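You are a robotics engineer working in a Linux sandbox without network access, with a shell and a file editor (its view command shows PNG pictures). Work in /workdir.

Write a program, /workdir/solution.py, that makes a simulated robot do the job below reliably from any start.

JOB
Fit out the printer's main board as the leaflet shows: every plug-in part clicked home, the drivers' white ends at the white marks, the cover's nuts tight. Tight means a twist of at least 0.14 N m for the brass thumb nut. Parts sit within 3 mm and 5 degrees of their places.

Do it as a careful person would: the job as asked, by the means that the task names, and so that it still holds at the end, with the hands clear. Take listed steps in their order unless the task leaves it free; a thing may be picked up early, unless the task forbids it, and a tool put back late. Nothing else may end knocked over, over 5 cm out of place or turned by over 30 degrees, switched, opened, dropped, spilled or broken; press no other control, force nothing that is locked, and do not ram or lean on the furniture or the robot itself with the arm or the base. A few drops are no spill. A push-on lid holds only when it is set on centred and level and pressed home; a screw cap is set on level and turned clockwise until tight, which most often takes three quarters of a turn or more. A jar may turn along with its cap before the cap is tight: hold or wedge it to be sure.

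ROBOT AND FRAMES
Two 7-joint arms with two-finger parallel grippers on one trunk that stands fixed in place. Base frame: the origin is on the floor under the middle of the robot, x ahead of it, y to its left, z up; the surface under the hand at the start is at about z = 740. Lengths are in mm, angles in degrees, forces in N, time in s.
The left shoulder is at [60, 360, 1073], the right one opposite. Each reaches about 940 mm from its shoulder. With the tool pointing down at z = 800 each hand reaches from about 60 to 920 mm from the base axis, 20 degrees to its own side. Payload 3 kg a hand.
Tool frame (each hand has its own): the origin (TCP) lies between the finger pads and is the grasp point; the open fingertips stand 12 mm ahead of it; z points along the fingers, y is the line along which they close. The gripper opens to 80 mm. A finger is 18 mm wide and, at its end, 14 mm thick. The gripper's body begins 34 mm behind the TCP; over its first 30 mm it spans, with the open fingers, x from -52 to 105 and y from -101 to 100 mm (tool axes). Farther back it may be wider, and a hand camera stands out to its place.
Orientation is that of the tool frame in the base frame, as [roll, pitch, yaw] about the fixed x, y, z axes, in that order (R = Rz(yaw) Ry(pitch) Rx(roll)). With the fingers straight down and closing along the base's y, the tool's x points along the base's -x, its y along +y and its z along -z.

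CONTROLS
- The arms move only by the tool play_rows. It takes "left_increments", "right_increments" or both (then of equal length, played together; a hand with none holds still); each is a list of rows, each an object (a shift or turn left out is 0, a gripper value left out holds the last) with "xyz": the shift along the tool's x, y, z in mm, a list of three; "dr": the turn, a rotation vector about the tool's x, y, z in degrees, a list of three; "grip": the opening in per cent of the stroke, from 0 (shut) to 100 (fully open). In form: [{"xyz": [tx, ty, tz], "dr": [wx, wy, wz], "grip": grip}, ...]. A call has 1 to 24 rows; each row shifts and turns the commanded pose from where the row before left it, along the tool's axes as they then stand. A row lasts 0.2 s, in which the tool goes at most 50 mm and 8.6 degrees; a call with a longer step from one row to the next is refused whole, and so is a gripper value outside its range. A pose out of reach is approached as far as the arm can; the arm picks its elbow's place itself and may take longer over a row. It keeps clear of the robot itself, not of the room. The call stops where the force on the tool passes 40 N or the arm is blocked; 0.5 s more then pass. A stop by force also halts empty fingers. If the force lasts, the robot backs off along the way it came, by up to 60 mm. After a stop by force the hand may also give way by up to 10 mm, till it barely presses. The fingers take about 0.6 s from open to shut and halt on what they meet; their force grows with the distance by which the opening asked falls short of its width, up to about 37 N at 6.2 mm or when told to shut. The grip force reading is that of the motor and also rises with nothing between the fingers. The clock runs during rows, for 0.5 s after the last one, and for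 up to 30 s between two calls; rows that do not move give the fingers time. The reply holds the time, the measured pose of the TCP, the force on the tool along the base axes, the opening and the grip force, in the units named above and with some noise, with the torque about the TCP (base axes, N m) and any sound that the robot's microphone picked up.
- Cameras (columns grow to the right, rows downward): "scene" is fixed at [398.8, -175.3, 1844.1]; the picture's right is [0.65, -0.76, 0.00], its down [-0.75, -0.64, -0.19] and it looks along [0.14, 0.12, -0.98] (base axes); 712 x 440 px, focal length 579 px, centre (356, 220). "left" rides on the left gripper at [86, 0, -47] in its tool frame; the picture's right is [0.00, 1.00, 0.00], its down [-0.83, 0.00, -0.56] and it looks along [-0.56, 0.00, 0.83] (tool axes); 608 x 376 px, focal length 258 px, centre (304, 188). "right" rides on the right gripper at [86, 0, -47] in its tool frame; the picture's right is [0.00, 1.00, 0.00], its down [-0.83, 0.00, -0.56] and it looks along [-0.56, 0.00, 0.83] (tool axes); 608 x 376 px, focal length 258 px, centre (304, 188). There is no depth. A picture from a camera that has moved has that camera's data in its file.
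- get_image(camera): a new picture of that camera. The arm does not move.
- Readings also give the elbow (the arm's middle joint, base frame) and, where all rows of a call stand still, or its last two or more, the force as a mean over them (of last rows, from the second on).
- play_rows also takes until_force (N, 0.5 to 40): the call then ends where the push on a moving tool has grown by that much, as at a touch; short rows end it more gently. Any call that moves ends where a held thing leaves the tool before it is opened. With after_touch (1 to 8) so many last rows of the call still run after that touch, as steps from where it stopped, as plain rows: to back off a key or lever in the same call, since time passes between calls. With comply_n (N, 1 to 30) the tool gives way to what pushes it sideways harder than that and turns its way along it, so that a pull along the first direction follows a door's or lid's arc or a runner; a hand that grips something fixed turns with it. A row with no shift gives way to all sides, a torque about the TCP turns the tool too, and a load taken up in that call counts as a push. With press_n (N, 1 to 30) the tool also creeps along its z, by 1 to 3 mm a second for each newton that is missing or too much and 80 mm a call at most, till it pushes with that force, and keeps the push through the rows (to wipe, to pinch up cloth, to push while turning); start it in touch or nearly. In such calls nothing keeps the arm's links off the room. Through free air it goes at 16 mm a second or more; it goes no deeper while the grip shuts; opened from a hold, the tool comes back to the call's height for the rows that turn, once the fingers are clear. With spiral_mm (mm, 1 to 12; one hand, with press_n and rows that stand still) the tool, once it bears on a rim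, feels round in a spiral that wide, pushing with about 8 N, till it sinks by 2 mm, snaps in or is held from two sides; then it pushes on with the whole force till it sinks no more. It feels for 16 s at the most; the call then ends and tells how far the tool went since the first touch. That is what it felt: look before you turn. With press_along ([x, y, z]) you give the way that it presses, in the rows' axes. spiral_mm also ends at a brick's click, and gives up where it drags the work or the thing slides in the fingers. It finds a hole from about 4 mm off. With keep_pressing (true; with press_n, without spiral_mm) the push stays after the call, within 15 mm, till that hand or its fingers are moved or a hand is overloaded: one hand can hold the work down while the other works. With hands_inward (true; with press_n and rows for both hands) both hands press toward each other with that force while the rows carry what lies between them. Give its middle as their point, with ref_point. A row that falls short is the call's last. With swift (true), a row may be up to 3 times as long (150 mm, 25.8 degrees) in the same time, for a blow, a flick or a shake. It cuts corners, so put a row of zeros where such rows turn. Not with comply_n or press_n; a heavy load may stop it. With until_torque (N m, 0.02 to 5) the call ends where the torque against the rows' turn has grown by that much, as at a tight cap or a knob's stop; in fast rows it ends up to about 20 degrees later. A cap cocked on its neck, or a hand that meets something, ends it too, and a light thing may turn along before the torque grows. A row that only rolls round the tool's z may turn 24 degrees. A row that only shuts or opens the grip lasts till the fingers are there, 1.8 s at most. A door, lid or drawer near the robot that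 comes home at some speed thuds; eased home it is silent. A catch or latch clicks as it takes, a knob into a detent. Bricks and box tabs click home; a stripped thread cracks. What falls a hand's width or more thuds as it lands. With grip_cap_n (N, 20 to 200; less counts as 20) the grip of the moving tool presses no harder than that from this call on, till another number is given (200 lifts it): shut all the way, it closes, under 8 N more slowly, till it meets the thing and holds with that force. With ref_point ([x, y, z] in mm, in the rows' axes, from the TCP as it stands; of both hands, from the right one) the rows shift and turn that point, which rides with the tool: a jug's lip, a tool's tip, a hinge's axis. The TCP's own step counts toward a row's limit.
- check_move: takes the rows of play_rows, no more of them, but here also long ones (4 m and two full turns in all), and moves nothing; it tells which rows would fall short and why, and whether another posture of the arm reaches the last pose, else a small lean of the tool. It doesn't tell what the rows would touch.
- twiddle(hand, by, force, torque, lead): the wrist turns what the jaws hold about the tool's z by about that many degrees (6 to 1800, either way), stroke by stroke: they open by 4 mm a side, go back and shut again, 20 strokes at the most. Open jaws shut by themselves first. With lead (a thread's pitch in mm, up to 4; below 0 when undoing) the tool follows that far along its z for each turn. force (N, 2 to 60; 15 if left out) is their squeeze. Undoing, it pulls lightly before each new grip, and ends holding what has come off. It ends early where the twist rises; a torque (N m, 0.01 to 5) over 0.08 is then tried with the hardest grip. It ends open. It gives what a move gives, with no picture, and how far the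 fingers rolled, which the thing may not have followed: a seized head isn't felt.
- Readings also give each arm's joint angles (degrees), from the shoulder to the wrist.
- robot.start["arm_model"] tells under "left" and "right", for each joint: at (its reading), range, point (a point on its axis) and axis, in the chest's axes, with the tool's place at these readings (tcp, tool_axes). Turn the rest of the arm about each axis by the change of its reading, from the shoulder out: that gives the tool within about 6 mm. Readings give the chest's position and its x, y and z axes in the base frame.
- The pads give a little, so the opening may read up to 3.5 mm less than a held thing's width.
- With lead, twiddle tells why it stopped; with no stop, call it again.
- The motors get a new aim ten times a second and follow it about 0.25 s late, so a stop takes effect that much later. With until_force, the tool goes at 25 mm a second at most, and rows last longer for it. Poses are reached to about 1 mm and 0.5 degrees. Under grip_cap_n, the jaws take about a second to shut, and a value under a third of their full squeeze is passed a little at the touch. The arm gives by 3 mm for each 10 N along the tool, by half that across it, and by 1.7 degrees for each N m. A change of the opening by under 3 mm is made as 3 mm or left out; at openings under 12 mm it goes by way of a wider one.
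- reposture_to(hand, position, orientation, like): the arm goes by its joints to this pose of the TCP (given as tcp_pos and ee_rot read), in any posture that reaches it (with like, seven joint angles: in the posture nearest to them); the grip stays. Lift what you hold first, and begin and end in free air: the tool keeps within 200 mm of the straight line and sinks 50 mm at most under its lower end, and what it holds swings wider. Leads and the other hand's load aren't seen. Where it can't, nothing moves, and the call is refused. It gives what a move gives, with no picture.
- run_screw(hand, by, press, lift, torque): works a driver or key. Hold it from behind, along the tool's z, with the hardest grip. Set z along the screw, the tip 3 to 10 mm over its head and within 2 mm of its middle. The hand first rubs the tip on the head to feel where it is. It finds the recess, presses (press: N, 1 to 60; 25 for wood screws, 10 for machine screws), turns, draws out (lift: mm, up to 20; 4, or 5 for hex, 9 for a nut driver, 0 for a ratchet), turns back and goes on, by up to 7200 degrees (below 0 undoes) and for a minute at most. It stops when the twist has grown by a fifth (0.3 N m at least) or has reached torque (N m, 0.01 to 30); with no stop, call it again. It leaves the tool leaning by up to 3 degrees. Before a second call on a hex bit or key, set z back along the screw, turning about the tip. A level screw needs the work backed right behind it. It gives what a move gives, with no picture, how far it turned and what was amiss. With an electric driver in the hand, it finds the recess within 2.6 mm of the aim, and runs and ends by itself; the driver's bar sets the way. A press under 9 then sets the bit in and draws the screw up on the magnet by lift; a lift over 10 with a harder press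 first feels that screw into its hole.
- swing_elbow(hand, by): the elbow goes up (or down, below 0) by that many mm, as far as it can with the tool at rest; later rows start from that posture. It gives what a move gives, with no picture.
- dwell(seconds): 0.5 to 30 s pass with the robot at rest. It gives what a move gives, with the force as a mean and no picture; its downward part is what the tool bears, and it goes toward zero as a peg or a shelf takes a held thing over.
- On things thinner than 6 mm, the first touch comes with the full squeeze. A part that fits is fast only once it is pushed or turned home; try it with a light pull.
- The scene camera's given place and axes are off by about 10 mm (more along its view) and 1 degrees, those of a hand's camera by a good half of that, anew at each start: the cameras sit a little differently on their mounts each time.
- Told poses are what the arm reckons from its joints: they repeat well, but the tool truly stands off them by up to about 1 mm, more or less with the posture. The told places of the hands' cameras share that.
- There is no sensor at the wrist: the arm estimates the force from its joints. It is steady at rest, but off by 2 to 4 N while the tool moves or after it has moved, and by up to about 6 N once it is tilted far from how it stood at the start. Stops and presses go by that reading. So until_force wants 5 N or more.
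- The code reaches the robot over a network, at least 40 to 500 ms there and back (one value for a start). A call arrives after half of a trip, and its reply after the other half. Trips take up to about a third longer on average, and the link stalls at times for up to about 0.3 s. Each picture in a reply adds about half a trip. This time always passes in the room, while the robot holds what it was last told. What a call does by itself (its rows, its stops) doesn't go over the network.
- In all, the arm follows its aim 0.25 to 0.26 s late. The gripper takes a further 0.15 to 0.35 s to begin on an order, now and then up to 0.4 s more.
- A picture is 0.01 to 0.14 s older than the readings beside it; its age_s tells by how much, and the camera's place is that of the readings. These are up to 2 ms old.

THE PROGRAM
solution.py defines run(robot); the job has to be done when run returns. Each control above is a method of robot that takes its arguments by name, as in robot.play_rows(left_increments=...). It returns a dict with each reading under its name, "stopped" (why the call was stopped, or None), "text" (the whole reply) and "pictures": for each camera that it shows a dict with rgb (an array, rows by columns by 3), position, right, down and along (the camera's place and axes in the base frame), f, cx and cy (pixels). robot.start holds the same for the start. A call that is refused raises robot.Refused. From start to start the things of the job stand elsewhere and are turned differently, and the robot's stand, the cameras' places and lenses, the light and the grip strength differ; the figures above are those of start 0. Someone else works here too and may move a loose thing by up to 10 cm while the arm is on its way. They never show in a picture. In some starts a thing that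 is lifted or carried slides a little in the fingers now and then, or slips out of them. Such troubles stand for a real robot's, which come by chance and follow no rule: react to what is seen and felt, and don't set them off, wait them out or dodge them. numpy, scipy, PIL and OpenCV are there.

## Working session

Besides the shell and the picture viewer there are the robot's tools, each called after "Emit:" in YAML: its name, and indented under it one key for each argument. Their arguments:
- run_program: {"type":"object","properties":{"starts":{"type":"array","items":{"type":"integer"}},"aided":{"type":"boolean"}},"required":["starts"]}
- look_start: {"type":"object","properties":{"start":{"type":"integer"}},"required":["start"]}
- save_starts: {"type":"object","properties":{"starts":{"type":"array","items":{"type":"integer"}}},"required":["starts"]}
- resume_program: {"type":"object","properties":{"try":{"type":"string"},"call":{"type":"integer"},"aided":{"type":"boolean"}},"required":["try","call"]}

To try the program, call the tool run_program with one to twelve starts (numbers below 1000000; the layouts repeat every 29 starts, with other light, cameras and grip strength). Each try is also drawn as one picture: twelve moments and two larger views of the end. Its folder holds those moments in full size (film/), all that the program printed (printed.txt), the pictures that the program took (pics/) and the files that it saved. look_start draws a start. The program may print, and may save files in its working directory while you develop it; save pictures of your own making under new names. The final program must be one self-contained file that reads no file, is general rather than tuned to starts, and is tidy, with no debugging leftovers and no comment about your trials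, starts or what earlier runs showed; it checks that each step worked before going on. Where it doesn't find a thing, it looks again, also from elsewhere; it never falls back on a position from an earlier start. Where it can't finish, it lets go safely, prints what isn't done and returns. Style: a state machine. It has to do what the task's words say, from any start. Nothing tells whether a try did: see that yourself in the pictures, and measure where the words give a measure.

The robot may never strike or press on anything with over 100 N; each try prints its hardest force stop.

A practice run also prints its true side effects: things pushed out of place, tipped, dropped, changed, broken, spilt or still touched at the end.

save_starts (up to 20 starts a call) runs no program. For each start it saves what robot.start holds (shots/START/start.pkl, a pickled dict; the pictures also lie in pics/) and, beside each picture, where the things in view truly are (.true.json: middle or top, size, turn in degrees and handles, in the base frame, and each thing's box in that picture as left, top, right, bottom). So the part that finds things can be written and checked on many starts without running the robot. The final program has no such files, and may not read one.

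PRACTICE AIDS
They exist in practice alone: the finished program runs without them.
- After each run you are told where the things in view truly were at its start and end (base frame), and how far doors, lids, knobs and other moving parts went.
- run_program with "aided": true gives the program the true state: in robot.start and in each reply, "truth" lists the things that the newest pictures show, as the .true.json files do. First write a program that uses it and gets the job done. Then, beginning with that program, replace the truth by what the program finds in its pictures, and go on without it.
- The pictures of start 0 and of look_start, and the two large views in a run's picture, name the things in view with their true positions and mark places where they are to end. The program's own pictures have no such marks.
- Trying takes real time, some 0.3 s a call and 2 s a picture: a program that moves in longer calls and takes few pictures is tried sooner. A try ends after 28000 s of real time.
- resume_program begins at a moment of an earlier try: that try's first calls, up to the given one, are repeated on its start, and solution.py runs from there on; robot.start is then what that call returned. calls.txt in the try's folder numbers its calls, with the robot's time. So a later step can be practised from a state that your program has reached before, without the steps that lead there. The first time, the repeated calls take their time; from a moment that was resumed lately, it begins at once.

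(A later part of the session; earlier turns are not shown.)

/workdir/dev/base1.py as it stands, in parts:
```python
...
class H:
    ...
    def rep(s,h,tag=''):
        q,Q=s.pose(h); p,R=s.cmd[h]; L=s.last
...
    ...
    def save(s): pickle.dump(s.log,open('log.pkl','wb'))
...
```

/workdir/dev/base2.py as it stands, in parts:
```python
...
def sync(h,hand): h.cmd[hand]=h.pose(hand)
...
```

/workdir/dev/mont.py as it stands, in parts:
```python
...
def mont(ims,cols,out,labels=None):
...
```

```bash
cd /workdir; cat dev/base1.py dev/base2.py > solution.py; cat >> solution.py <<'EOF'
def run(robot):
    h=H(robot)
    def nut():
        r=robot.get_image(camera='left'); t=r['truth']; t=t['things'] if isinstance(t,dict) else t
        return [(x['centre'],x['yaw']) for x in t if 'nut' in x['name'] and x['centre'][2]>790] or t
    print(nut())
    for by,tq in ((150,.1),(150,.1),(150,.14),(150,.2),(150,.3),(150,.45),(150,.7)):
        h.last=robot.twiddle(hand='left',by=by,force=15,torque=tq,lead=.8); sync(h,'left'); h.rep('left',f'twiddle {tq}'); print(nut())
    h.save()
EOF
```

```text
(no output)
```

Emit:
resume_program:
  try: "008_start0"
  call: 165
  aided: true

```text
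start 0: the program ran to its end; ended at 472 s after 15 calls; force stops 0; side effects: none; picture: runs/011_start0/film.png
truly, at the start (base frame, mm): spacer sleeve middle [739.0, -41.0, 760.0], turned -103.0 degrees; spacer sleeve middle [814.0, 14.0, 760.0], turned -5.0 degrees; spacer sleeve middle [444.0, -50.0, 760.0], turned 152.0 degrees; spacer sleeve middle [517.0, -114.0, 760.0], turned -98.0 degrees; fan cover middle [710.0, -392.0, 752.0], turned 63.0 degrees; motor driver middle [375.0, 191.0, 751.0], turned 35.0 degrees; motor driver middle [648.0, 139.0, 751.0], turned -103.0 degrees; motor driver middle [644.0, 84.0, 751.0], turned 100.0 degrees; motor driver middle [484.0, -19.0, 751.0], turned 89.0 degrees; motor driver middle [519.0, -65.0, 751.0], turned 22.0 degrees; terminal block middle [519.0, -426.0, 751.0], turned 171.0 degrees; terminal block middle [561.0, -252.0, 751.0], turned 0.0 degrees; red fuse middle [513.0, 241.0, 743.0], turned 0.0 degrees; blue fuse middle [787.0, -88.0, 743.0], turned -93.0 degrees; yellow relay middle [481.0, -138.0, 753.0], turned 2.0 degrees; brass thumb nut middle [512.0, 133.0, 748.0], turned 129.0 degrees
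truly, at the end (base frame, mm): spacer sleeve middle [680.0, -45.0, 776.0], turned -103.0 degrees; spacer sleeve middle [814.0, 14.0, 760.0], turned -5.0 degrees; spacer sleeve middle [580.0, -45.0, 776.0], turned 151.0 degrees; spacer sleeve middle [580.0, -195.0, 776.0], turned -98.0 degrees; fan cover middle [629.0, -119.0, 808.0], turned 90.0 degrees; motor driver middle [375.0, 191.0, 751.0], turned 35.0 degrees; motor driver middle [648.0, 139.0, 751.0], turned -103.0 degrees; motor driver middle [650.0, -64.0, 767.0], turned 89.0 degrees; motor driver middle [484.0, -19.0, 751.0], turned 89.0 degrees; motor driver middle [519.0, -65.0, 751.0], turned 22.0 degrees; terminal block middle [602.0, -68.0, 768.0], turned 90.0 degrees; terminal block middle [523.0, -200.0, 751.0], turned 4.0 degrees; red fuse middle [513.0, 241.0, 743.0], turned 0.0 degrees; blue fuse middle [787.0, -88.0, 743.0], turned -93.0 degrees; yellow relay middle [602.0, -170.0, 769.0], turned -90.0 degrees; brass thumb nut middle [580.0, -45.0, 808.0], turned 106.0 degrees
[([580.0, -45.0, 808.0], -44.0)]
twiddle 0.1 left t 362.1 at [580.  -45.3 814.6] err [0. 0. 0.] F [1.0, 0.3, -1.0] T [-0.05, -0.09, 0.18] gap 29.4 0.1 ['fingers rolled: 150.0', 'strokes: 3']
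[([580.0, -45.0, 808.0], 167.0)]
twiddle 0.1 left t 384.4 at [580.2 -45.1 814.5] err [0. 0. 0.] F [-0.2, 1.1, 0.1] T [-0.05, -0.15, 0.06] gap 29.4 0.0 ['fingers rolled: 41.0', 'strokes: 3', 'stopped: the twist at the wrist rose to the torque asked for']
[([580.0, -45.0, 808.0], 121.0)]
twiddle 0.14 left t 397.1 at [580.  -45.1 814.5] err [0. 0. 0.] F [1.9, 0.9, 0.0] T [0.01, 0.28, 0.33] gap 29.4 0.1 ['fingers rolled: 2.0', 'strokes: 2', 'stopped: the twist at the wrist rose to the torque asked for']
[([580.0, -45.0, 808.0], 113.0)]
twiddle 0.2 left t 416.1 at [579.5 -44.7 815.1] err [0. 0. 0.] F [0.9, 1.2, -0.2] T [-0.12, -0.13, 0.11] gap 29.4 0.2 ['fingers rolled: 150.0', 'strokes: 3']
[([580.0, -45.0, 808.0], 110.0)]
twiddle 0.3 left t 433.3 at [579.5 -43.9 816.1] err [0. 0. 0.] F [0.2, 1.3, -1.6] T [-0.13, -0.2, 0.1] gap 29.6 0.0 ['fingers rolled: 150.0', 'strokes: 2']
[([580.0, -45.0, 808.0], 109.0)]
twiddle 0.45 left t 448.9 at [579.  -43.4 816.8] err [0. 0. 0.] F [0.1, 2.6, 0.0] T [-0.2, -0.16, 0.15] gap 30.4 0.0 ['fingers rolled: 150.0', 'strokes: 2']
[([580.0, -45.0, 808.0], 108.0)]
twiddle 0.7 left t 472.2 at [580.2 -45.2 817.3] err [0. 0. 0.] F [-0.8, 2.1, -0.2] T [-0.25, 0.08, 0.04] gap 29.4 0.1 ['fingers rolled: 150.0', 'strokes: 3']
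[([580.0, -45.0, 808.0], 106.0)]
```

```bash
cd /workdir; ls; ls dev runs; cat dev/base1.py; cat dev/base2.py
```

```text
dev
pics
runs
shots
solution.py
start0
tmp
dev:
ba0.py
base0.py
base1.py
base2.py
cams0.py
mont.py
vis0.py

runs:
003_start0
004_start0
005_start0
006_start0
007_start0
008_start0
009_start0
010_start0
011_start0
import numpy as np, pickle, time
from scipy.spatial.transform import Rotation as Rot
np.set_printoptions(suppress=True,linewidth=200)
def Rm(rpy): return Rot.from_euler('xyz', rpy, degrees=True).as_matrix()
def down(yaw=0., pitch=0., roll=0.):
    return Rot.from_euler('z', yaw, degrees=True).as_matrix() @ np.diag([-1.,1,-1]) @ Rot.from_euler('y', pitch, degrees=True).as_matrix() @ Rot.from_euler('x', roll, degrees=True).as_matrix()
class H:
    def __init__(s, robot):
        s.r=robot; s.last=robot.start; s.log=[]
        s.cmd={h:s.pose(h) for h in('left','right')}
    def pose(s,h): return np.array(s.last[h+'_tcp_pos'],float), Rm(s.last[h+'_ee_rot'])
    def rows(s,h,p,R,step=45,rstep=8,grip=None,frm=None):
        p0,R0=frm or s.cmd[h]
        rv=Rot.from_matrix(R0.T@R).as_rotvec(degrees=True)
        n=int(max(1,np.ceil(np.linalg.norm(p-p0)/step),np.ceil(np.linalg.norm(rv)/rstep)))
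        out=[]
        for i in range(n):
            Ri=R0@Rot.from_rotvec(rv*i/n,degrees=True).as_matrix()
            r={'xyz':(Ri.T@(p-p0)/n).tolist(),'dr':(rv/n).tolist()}
            if grip is not None: r['grip']=grip
            out.append(r)
        return out
    def play(s,h,rows,**k):
        s.last=s.r.play_rows(**{h+'_increments':rows},**k)
        p,R=s.cmd[h]
        for r in rows:
            p=p+R@np.array(r.get('xyz',[0,0,0]),float); R=R@Rot.from_rotvec(r.get('dr',[0,0,0]),degrees=True).as_matrix()
        s.cmd[h]=(p,R)
        if s.last['stopped'] or 'press_n' in k or 'comply_n' in k or 'out of reach' in s.last['text']: s.cmd[h]=s.pose(h)
        return s.last
    def rep(s,h,tag=''):
        q,Q=s.pose(h); p,R=s.cmd[h]; L=s.last
        extra=[l for l in L['text'].split('\n') if not l.startswith(('left_','right_','chest','t:')) and 'joints allow' not in l and 'stops so far' not in l]
        print(tag,h,'t',L['t'],'at',q.round(1),'err',(q-p).round(1),'F',L[h+'_wrist_force'],'T',L[h+'_torque'],'gap',L[h+'_finger_gap'],L[h+'_gripper_force'],extra or '')
    def go(s,h,p,R,quiet=False,kw={},**k):
        p=np.array(p,float)
        rows=s.rows(h,p,R,**k)
        for i in range(0,len(rows),24):
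            s.play(h,rows[i:i+24],**kw)
            if s.last['stopped']: break
        if not quiet or s.last['stopped']: s.rep(h,'go')
    def grip(s,h,g,**k):
        s.play(h,[{'grip':g}],**k); s.rep(h,'grip')
    def shot(s,cam,tag):
        r=s.r.get_image(camera=cam)
        d={k:v for k,v in r.items() if k!='pictures'}
        d['pic']={k:(np.array(v) if k=='rgb' else v) for k,v in dict(r['pictures'][cam]).items()}; d['tag']=tag; d['cam']=cam
        d['read']={k:v for k,v in s.last.items() if k not in('pictures','truth','text','arm_model')}
        s.log.append(d)
        return d
    def save(s): pickle.dump(s.log,open('log.pkl','wb'))
    def view(h,hand,target,yaw,pitch,dist,tag,roll=0):
        R=down(yaw,pitch,roll)
        along=R@np.array([-0.5637,0,0.826]); c=np.array(target,float)-along*dist
        p=c-R@np.array([86,0,-47.])
        h.go(hand,p,R)
        return h.shot(hand,tag)
def frame(z,x):
    z=np.array(z,float); z/=np.linalg.norm(z); x=np.array(x,float); x-=z*(x@z); x/=np.linalg.norm(x); return np.array([x,np.cross(z,x),z]).T
BO=np.array([629.45,-119.8,756.3]); BYAW=-0.23; BR=Rot.from_euler('z',BYAW,degrees=True).as_matrix()
def bp(x,y,z): return BO+BR@np.array([x,y,z],float)
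def turn_to(h,hand,p,yaw,pitch=0):
    # go by way of the yaw that the joint allows
    P,R=h.cmd[hand]; y0=np.degrees(np.arctan2(-R[1,0],-R[0,0]))
    lo=-245 if hand=='left' else -105
    y0=(y0-lo)%360+lo; y1=(yaw-lo)%360+lo
    if abs(y1-y0)>150: h.go(hand,(P+np.array(p))/2,down((y0+y1)/2),quiet=True)
    h.go(hand,p,down(y1,pitch),quiet=True)
def sync(h,hand): h.cmd[hand]=h.pose(hand)
def up(h,hand,z=860):
    p,R=h.cmd[hand]; h.go(hand,[p[0],p[1],z],R,quiet=True,step=25); sync(h,hand)
def pick(h,hand,c,yaw,tipz,w,tag):
    for i in range(3):
        pick1(h,hand,c,yaw,tipz,w,tag)
        if h.last[hand+'_finger_gap']>2: return
def pick1(h,hand,c,yaw,tipz,w,tag):
    turn_to(h,hand,[c[0],c[1],860],yaw)
    h.play(hand,[{'grip':(w+12)/.8}])
    h.go(hand,[c[0],c[1],835],down(yaw),quiet=True); h.shot(hand,tag+' pre')
    h.go(hand,[c[0],c[1],tipz+12],down(yaw),step=25,quiet=True)
    h.grip(hand,0)
    h.go(hand,[c[0],c[1],860],down(yaw),step=25); h.shot(hand,tag+' held')
def steps(h,hand,ds):
    for d in ds:
        h.play(hand,[{'xyz':[0,0,d]},{},{}]); h.rep(hand,'step')
```

```bash
cd /workdir; cat dev/vis0.py; cat dev/cams0.py; cat dev/ba0.py; cat dev/mont.py; cat shots/0/pics/000_scene.true.json | head -c 5000
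```

```text
import numpy as np, cv2, pickle
from scipy.spatial.transform import Rotation as Rot
np.set_printoptions(suppress=True,linewidth=200,precision=3)
def Rm(rpy): return Rot.from_euler('xyz', rpy, degrees=True).as_matrix()
class Cam:
    def __init__(s,pic,corr=np.zeros(6),df=0,k1=0):
        s.rgb=pic['rgb']; R=np.array([pic['right'],pic['down'],pic['along']]).T
        u,_,vt=np.linalg.svd(R); R=u@vt
        s.p=np.array(pic['position'])+R@corr[:3]; s.R=R@Rot.from_rotvec(corr[3:6],degrees=True).as_matrix()
        s.f=pic['f']+df; s.c=np.array([pic['cx'],pic['cy']])-0.5; s.k1=k1
    def proj(s,P):
        q=(np.asarray(P,float)-s.p)@s.R; n=q[...,:2]/q[...,2:]
        return n*(1+s.k1*(n**2).sum(-1,keepdims=True))*s.f+s.c
    def ray(s,uv):
        n=(np.asarray(uv,float)-s.c)/s.f
        return np.concatenate([n,np.ones(n.shape[:-1]+(1,))],-1)@s.R.T
    def onz(s,uv,z):
        d=s.ray(uv); return s.p+d*((z-s.p[2])/d[...,2:])
    def rect(s,O,ex,ey,w,h,interp=cv2.INTER_CUBIC):
        j,i=np.meshgrid(np.arange(w),np.arange(h))
        uv=s.proj(np.array(O)+j[...,None]*np.array(ex)+i[...,None]*np.array(ey)).astype(np.float32)
        return cv2.remap(s.rgb,uv[...,0],uv[...,1],interp)
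import sys; sys.path.insert(0,'dev')
from vis0 import *; from mont import *
def tcp_pic(d):
    h=d['cam'];p=np.array(d['read'][h+'_tcp_pos']);R=Rm(d['read'][h+'_ee_rot'])
    q=dict(d['pic']); q['position']=p+R@np.array([86,0,-47.]); q['right']=R[:,1]; q['down']=R@np.array([-.8259,0,-.5638]); q['along']=R@np.array([-.5638,0,.8259]); return q
L=pickle.load(open('runs/005_start0/log.pkl','rb'))[:17]
corr,e,X,per=pickle.load(open('tmp/ba0.pkl','rb'))
C=[Cam(tcp_pic(d),corr[d['cam']]+per[i]) for i,d in enumerate(L)]
BO=np.array([629.45,-119.8,756.4]); BR=Rot.from_euler('z',-0.23,degrees=True).as_matrix()
def ortho(c,z,x0,x1,y0,y1,s):
    return c.rect(BO+BR@np.array([x1,y1,z]),BR@[0,-s,0],BR@[-s,0,0],int((y1-y0)/s),int((x1-x0)/s))
def grid(im,x0,x1,y0,y1,s,step=10):
    im=np.ascontiguousarray(im)
    for x in range(int(np.ceil(x0/step))*step,int(x1)+1,step):
        v=int(round((x1-x)/s)); cv2.line(im,(0,v),(12,v),(255,255,0)); cv2.putText(im,str(x),(14,v+4),0,.4,(255,255,0))
        for y in range(int(np.ceil(y0/step))*step,int(y1)+1,step): cv2.circle(im,(int(round((y1-y)/s)),v),1,(255,0,255),-1)
    for y in range(int(np.ceil(y0/step))*step,int(y1)+1,step):
        u=int(round((y1-y)/s)); cv2.line(im,(u,0),(u,12),(255,255,0)); cv2.putText(im,str(y),(u-10,24),0,.4,(255,255,0))
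    return im
import sys; sys.path.insert(0,'dev')
from vis0 import *; from mont import *
from scipy.optimize import least_squares
L=pickle.load(open('runs/005_start0/log.pkl','rb'))[:17]
def tcp_pic(d):
    h=d['cam'];p=np.array(d['read'][h+'_tcp_pos']);R=Rm(d['read'][h+'_ee_rot'])
    q=dict(d['pic']); q['position']=p+R@np.array([86,0,-47.]); q['right']=R[:,1]; q['down']=R@np.array([-.8259,0,-.5638]); q['along']=R@np.array([-.5638,0,.8259]); return q
S=.25; Z=756
O=np.array([625+85,-112+115,Z]); ex=np.array([0,-S,0]); ey=np.array([-S,0,0])
def g(im): return cv2.GaussianBlur(im.min(2).astype(np.float32),(0,0),1.5)
ref=5
# patch centres in the 0.5 mm picture of view 5 and half sizes
P=[(190,40,35,9),(250,40,22,9),(305,40,22,9),(130,65,14,10),(186,65,14,10),(243,65,14,10),(302,65,14,10),(358,65,14,10),(138,243,26,9),(195,243,22,10),(250,243,14,8),(288,243,14,8),(346,243,26,9)]+[(131+57*i,141,20,7) for i in range(5)]
c5=Cam(L[ref]['pic'])
X=np.array([c5.onz(c5.proj(np.array([710-.5*v,3-.5*u,752])),Z) for u,v,_,_ in P])
corr={'left':np.zeros(6),'right':np.zeros(6)}
def patch(c,x,w,h): return g(c.rect(x-ex*w-ey*h,ex,ey,2*w+1,2*h+1))
def match(rad):
    obs=[]
    c5=Cam(L[ref]['pic'],corr['right'])
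    for i,d in enumerate(L):
        c=Cam(d['pic'],corr[d['cam']])
        for j,(u,v,w,h) in enumerate(P):
            x5=c5.onz(uv5[j],X[j,2])
            T=patch(c5,x5,2*w,2*h); I=patch(c,X[j],2*w+rad,2*h+rad)
            m=cv2.matchTemplate(I,T,cv2.TM_CCOEFF_NORMED); _,mx,_,(a,b)=cv2.minMaxLoc(m)
            if mx<.85 or min(a,b)==0 or max(a,b)==2*rad: continue
            a2=a+.5*(m[b,a-1]-m[b,a+1])/(m[b,a-1]-2*mx+m[b,a+1]); b2=b+.5*(m[b-1,a]-m[b+1,a])/(m[b-1,a]-2*mx+m[b+1,a])
            obs.append((i,j,*c.proj(X[j]+ex*(a2-rad)+ey*(b2-rad))))
    return np.array(obs)
uv5=c5.proj(X)
def solve(obs,pics,extra=False,free=False):
    def un(x): return {'right':x[:6],'left':x[6:12]},x[12:14],x[14:14+3*len(P)].reshape(-1,3)
    def res(x):
        cr,e,XX=un(x); r=[]
        for i,d in enumerate(L):
            o=obs[obs[:,0]==i]; cc=cr[d['cam']]+(x[14+3*len(P):].reshape(-1,6)[i] if free else 0)
            r.append((Cam(pics[i],cc,e[0],e[1]).proj(XX[o[:,1].astype(int)])-o[:,2:]).ravel())
        r.append(e*(1e-3 if extra else 1e3))
        if free: r.append((x[14+3*len(P):].reshape(-1,6)*np.array([.3,.3,.3,1.5,1.5,1.5])).ravel())
        return np.concatenate(r)
    x0=np.r_[corr['right'],corr['left'],0,0,X.ravel(),np.zeros(6*len(L) if free else 0)]
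    s=least_squares(res,x0,loss='soft_l1',f_scale=.5)
    print('n',len(obs),'rms',np.sqrt(np.mean(s.fun[:2*len(obs)]**2)),'med',np.median(abs(s.fun[:2*len(obs)])),s.x[:14])
    return un(s.x)+(s.x[14+3*len(P):].reshape(-1,6),)
for rad in (60,16,8):
    obs=match(rad); corr,e,X,_=solve(obs,[d['pic'] for d in L])
print(X)
solve(obs,[d['pic'] for d in L],True)
print('tcp based'); solve(obs,[tcp_pic(d) for d in L])
print('free'); a=solve(obs,[d['pic'] for d in L],True,True); print(a[3])
a=solve(obs,[d['pic'] for d in L],False,True); print(a[2])
pickle.dump(a,open('tmp/ba0.pkl','wb'))
import sys,pickle,numpy as np
from PIL import Image, ImageDraw
def mont(ims,cols,out,labels=None):
    ims=[Image.fromarray(i) if isinstance(i,np.ndarray) else i for i in ims]
    w=max(i.width for i in ims);h=max(i.height for i in ims)
    W=Image.new('RGB',(w*min(cols,len(ims)),h*((len(ims)+cols-1)//cols)))
    d=ImageDraw.Draw(W)
    for k,i in enumerate(ims):
        W.paste(i,((k%cols)*w,(k//cols)*h))
        if labels: d.text(((k%cols)*w+2,(k//cols)*h+2),str(labels[k]),fill=(255,255,0))
    W.save(out)
def crop(rgb,u,v,r,s,rot=False):
    im=Image.fromarray(rgb).crop((int(u-r),int(v-r),int(u+r),int(v+r))).resize((2*r*s,2*r*s),Image.BICUBIC)
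    return im.rotate(180) if rot else im
{"time_s": 0.0, "things": [{"name": "spacer sleeve", "centre": [739.0, -41.0, 760.0], "size": [12.0, 12.0, 40.0], "yaw": -103.0, "tilt": 0, "foot_top_z": [740.0, 780.0], "box": [415, 142, 423, 154]}, {"name": "spacer sleeve", "centre": [814.0, 14.0, 760.0], "size": [12.0, 12.0, 40.0], "yaw": -5.0, "tilt": 0, "foot_top_z": [740.0, 780.0], "box": [418, 96, 426, 109]}, {"name": "spacer sleeve", "centre": [444.0, -50.0, 760.0], "size": [12.0, 12.0, 40.0], "yaw": 152.0, "tilt": 0, "foot_top_z": [740.0, 780.0], "box": [318, 261, 325, 269]}, {"name": "spacer sleeve", "centre": [517.0, -114.0, 760.0], "size": [12.0, 12.0, 40.0], "yaw": -98.0, "tilt": 0, "foot_top_z": [740.0, 780.0], "box": [370, 254, 377, 263]}, {"name": "fan cover", "centre": [710.0, -392.0, 752.0], "size": [170.0, 120.0, 24.0], "yaw": 63.0, "tilt": 0, "foot_top_z": [740.0, 764.0], "box": [504, 226, 599, 333]}, {"name": "motor driver", "centre": [375.0, 191.0, 751.0], "size": [15.0, 20.0, 22.0], "yaw": 35.0, "tilt": 0, "foot_top_z": [740.0, 762.0], "box": [198, 206, 211, 216]}, {"name": "motor driver", "centre": [648.0, 139.0, 751.0], "size": [15.0, 20.0, 22.0], "yaw": -103.0, "tilt": 0, "foot_top_z": [740.0, 762.0], "box": [313, 118, 325, 132]}, {"name": "motor driver", "centre": [644.0, 84.0, 751.0], "size": [15.0, 20.0, 22.0], "yaw": 100.0, "tilt": 0, "foot_top_z": [740.0, 762.0], "box": [333, 137, 345, 151]}, {"name": "motor driver", "centre": [484.0, -19.0, 751.0], "size": [15.0, 20.0, 22.0], "yaw": 89.0, "tilt": 0, "foot_top_z": [740.0, 762.0], "box": [317, 232, 330, 246]}, {"name": "motor driver", "centre": [519.0, -65.0, 751.0], "size": [15.0, 20.0, 22.0], "yaw": 22.0, "tilt": 0, "foot_top_z": [740.0, 762.0], "box": [348, 236, 360, 247]}, {"name": "terminal block",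 "centre": [519.0, -426.0, 751.0], "size": [16.0, 12.0, 23.0], "yaw": 171.0, "tilt": 0, "foot_top_z": [740.0, 763.0]}, {"name": "terminal block", "centre": [561.0, -252.0, 751.0], "size": [16.0, 12.0, 23.0], "yaw": 0.0, "tilt": 0, "foot_top_z": [740.0, 763.0], "box": [439, 284, 450, 294]}, {"name": "red fuse", "centre": [513.0, 241.0, 743.0], "size": [5.0, 19.0, 20.0], "yaw": 0.0, "tilt": 90, "foot_top_z": [740.0, 745.0], "box": [229, 139, 240, 150]}, {"name": "blue fuse", "centre": [787.0, -88.0, 743.0], "size": [5.0, 19.0, 20.0], "yaw": -93.0, "tilt": 90, "foot_top_z": [740.0, 745.0], "box": [446, 142, 459, 154]}, {"name": "yellow relay", "centre": [481.0, -138.0, 753.0], "size": [17.0, 21.0, 26.0], "yaw": 2.0, "tilt": 0, "foot_top_z": [740.0, 766.0], "box": [363, 274, 377, 288]}, {"name": "brass thumb nut", "centre": [512.0, 133.0, 748.0], "size": [19.0, 19.0, 16.0], "yaw": 129.0, "tilt": 0, "foot_top_z": [740.0, 756.0], "box": [269, 172, 280, 183]}]}
```

View /workdir/start0/pics/000_scene.png

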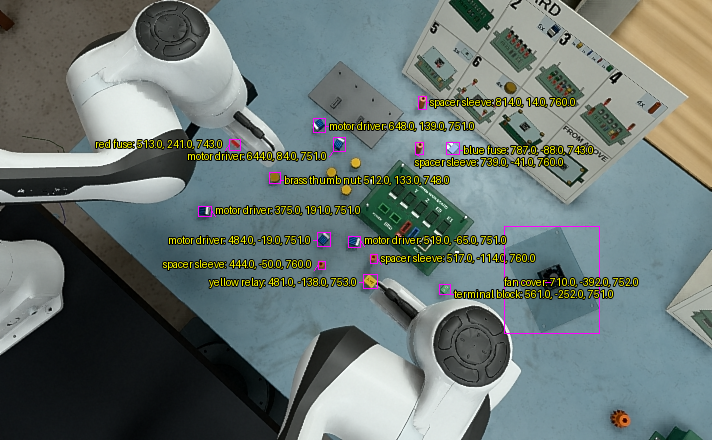

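```bash
cd /workdir; python3 -c "
import sys; sys.path.insert(0,'dev')
from mont import *
import pickle
L=pickle.load(open('runs/006_start0/log.pkl','rb'))
print([(d['tag'],d['cam']) for d in L])
mont([d['pic']['rgb'] for d in L[:12]],3,'tmp/m.png',[d['tag'] for d in L[:12]])
L=pickle.load(open('runs/007_start0/log.pkl','rb'))
print([(d['tag'],d['cam']) for d in L])
L=pickle.load(open('runs/008_start0/log.pkl','rb'))
print([(d['tag'],d['cam']) for d in L])
"; cat runs/011_start0/printed.txt | tail -30; ls runs/011_start0
```

```text
[('hand', 'right'), ('hand', 'right'), ('hand', 'right'), ('hand', 'right'), ('hand', 'right'), ('hand', 'left'), ('hand', 'right'), ('hand', 'left')]
[('drv pre', 'left'), ('drv at', 'left'), ('drv held', 'left'), ('drv hover', 'left'), ('drv in', 'left'), ('drv pre', 'left'), ('drv at', 'left'), ('drv held', 'left'), ('drv hover', 'left'), ('drv in', 'left'), ('term pre', 'right'), ('term at', 'right'), ('term held', 'right'), ('term hover', 'right'), ('term in', 'right'), ('relay pre', 'right'), ('relay at', 'right'), ('relay held', 'right'), ('relay hover', 'right'), ('relay in', 'right'), ('board', 'right')]
[('drv pre', 'left'), ('drv held', 'left'), ('sleeve pre', 'left'), ('sleeve held', 'left'), ('sleeve hover', 'left'), ('sleeve pre', 'left'), ('sleeve held', 'left'), ('sleeve hover', 'left'), ('relay pre', 'right'), ('relay held', 'right'), ('term pre', 'right'), ('term held', 'right'), ('term pre', 'right'), ('term held', 'right'), ('term pre', 'right'), ('term held', 'right'), ('term pre', 'right'), ('term held', 'right'), ('sleeve pre', 'right'), ('sleeve held', 'right'), ('sleeve hover', 'right'), ('cover pre', 'right'), ('cover held', 'right'), ('cover hover', 'right'), ('cover in', 'right'), ('nut pre', 'left'), ('nut held',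 'left'), ('nut hover', 'left'), ('nut on', 'left'), ('nut tw', 'left'), ('nut tw', 'left'), ('board', 'left')]
[([580.0, -45.0, 808.0], -44.0)]
twiddle 0.1 left t 362.1 at [580.  -45.3 814.6] err [0. 0. 0.] F [1.0, 0.3, -1.0] T [-0.05, -0.09, 0.18] gap 29.4 0.1 ['fingers rolled: 150.0', 'strokes: 3']
[([580.0, -45.0, 808.0], 167.0)]
twiddle 0.1 left t 384.4 at [580.2 -45.1 814.5] err [0. 0. 0.] F [-0.2, 1.1, 0.1] T [-0.05, -0.15, 0.06] gap 29.4 0.0 ['fingers rolled: 41.0', 'strokes: 3', 'stopped: the twist at the wrist rose to the torque asked for']
[([580.0, -45.0, 808.0], 121.0)]
twiddle 0.14 left t 397.1 at [580.  -45.1 814.5] err [0. 0. 0.] F [1.9, 0.9, 0.0] T [0.01, 0.28, 0.33] gap 29.4 0.1 ['fingers rolled: 2.0', 'strokes: 2', 'stopped: the twist at the wrist rose to the torque asked for']
[([580.0, -45.0, 808.0], 113.0)]
twiddle 0.2 left t 416.1 at [579.5 -44.7 815.1] err [0. 0. 0.] F [0.9, 1.2, -0.2] T [-0.12, -0.13, 0.11] gap 29.4 0.2 ['fingers rolled: 150.0', 'strokes: 3']
[([580.0, -45.0, 808.0], 110.0)]
twiddle 0.3 left t 433.3 at [579.5 -43.9 816.1] err [0. 0. 0.] F [0.2, 1.3, -1.6] T [-0.13, -0.2, 0.1] gap 29.6 0.0 ['fingers rolled: 150.0', 'strokes: 2']
[([580.0, -45.0, 808.0], 109.0)]
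twiddle 0.45 left t 448.9 at [579.  -43.4 816.8] err [0. 0. 0.] F [0.1, 2.6, 0.0] T [-0.2, -0.16, 0.15] gap 30.4 0.0 ['fingers rolled: 150.0', 'strokes: 2']
[([580.0, -45.0, 808.0], 108.0)]
twiddle 0.7 left t 472.2 at [580.2 -45.2 817.3] err [0. 0. 0.] F [-0.8, 2.1, -0.2] T [-0.25, 0.08, 0.04] gap 29.4 0.1 ['fingers rolled: 150.0', 'strokes: 3']
[([580.0, -45.0, 808.0], 106.0)]
calls.txt
film
film.png
log.pkl
pics
printed.txt
solution.py
```

View /workdir/tmp/m.png

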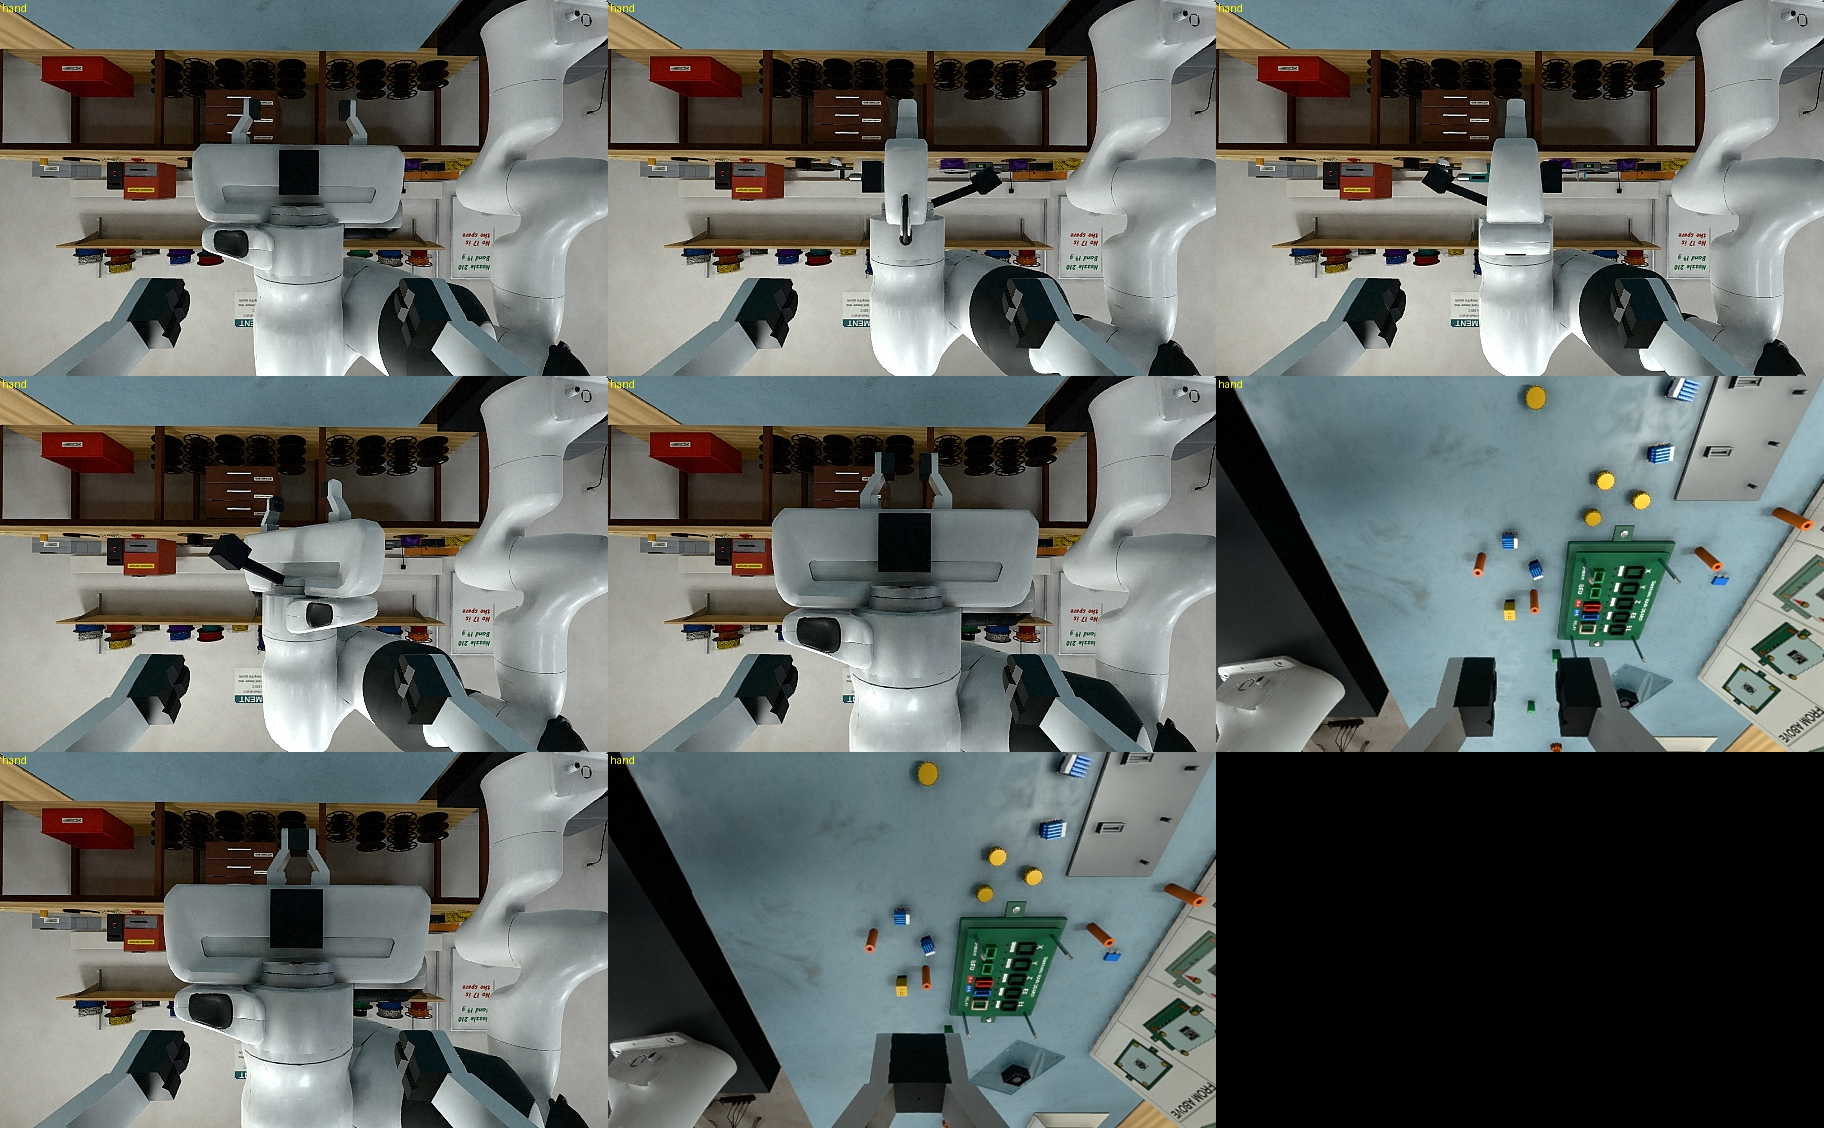

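```bash
cd /workdir; python3 -c "
import sys; sys.path.insert(0,'dev')
from mont import *
import pickle
L=pickle.load(open('runs/007_start0/log.pkl','rb'))
I=[0,2,3,10,12,13,15,17,20]
mont([L[i]['pic']['rgb'] for i in I],3,'tmp/m.png',[L[i]['tag'] for i in I])
"; ls runs/004_start0/pics; cat runs/004_start0/solution.py | tail -40
```

```text
000_left.json
000_left.png
000_right.json
000_right.png
000_scene.json
000_scene.png
003_right.json
003_right.png
006_right.json
006_right.png
008_right.json
008_right.png
012_right.json
012_right.png
014_right.json
014_right.png
017_right.json
017_right.png
019_right.json
019_right.png
023_right.json
023_right.png
025_right.json
025_right.png
031_left.json
031_left.png
033_left.json
033_left.png
036_left.json
036_left.png
039_left.json
039_left.png
042_left.json
042_left.png
044_left.json
044_left.png
        r=s.r.get_image(camera=cam)
        d={k:v for k,v in r.items() if k!='pictures'}
        d['pic']={k:(np.array(v) if k=='rgb' else v) for k,v in dict(r['pictures'][cam]).items()}; d['tag']=tag; d['cam']=cam
        s.log.append(d)
        return d
    def save(s): pickle.dump(s.log,open('log.pkl','wb'))
def view(h,hand,target,yaw,pitch,dist,tag):
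    R=down(yaw,pitch)
    along=R@np.array([-0.5637,0,0.826]); c=np.array(target,float)-along*dist
    p=c-R@np.array([86,0,-47.])
    q,Q=h.pose(hand)
    h.go(hand,p,R)
    h.shot(hand,tag)
def run(robot):
    h=H(robot)
    h.go('left',[450,380,1000],down())
    h.go('right',[760,-20,960],down(0,-30))
    h.shot('right','leaf')
    h.go('right',[760,-180,960],down(0,-30))
    h.shot('right','leaf')
    h.go('right',[800,-100,1020],down(0,-20))
    h.shot('right','leaf')
    h.go('right',[600,-250,900],down(0,0))
    for yaw in (0,60,-60):
        view(h,'right',[561,-252,751],yaw,-20,125,'term')
    view(h,'right',[561,-252,751],0,25,125,'term')
    h.go('right',[500,-138,900],down(0,0))
    for yaw in (0,-50):
        view(h,'right',[481,-138,753],yaw,-20,135,'relay')
    h.go('right',[500,-138,900],down(0,0))
    h.go('right',[450,-380,1000],down())
    h.go('left',[400,191,900],down())
    for yaw in (35,-55):
        view(h,'left',[375,191,751],yaw,-20,125,'drv')
    view(h,'left',[375,191,751],35,25,125,'drv')
    h.go('left',[500,241,900],down())
    for yaw in (0,-60):
        view(h,'left',[513,241,743],yaw,-20,125,'fuse')
    view(h,'left',[513,241,743],0,25,125,'fuse')
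    h.save()
```

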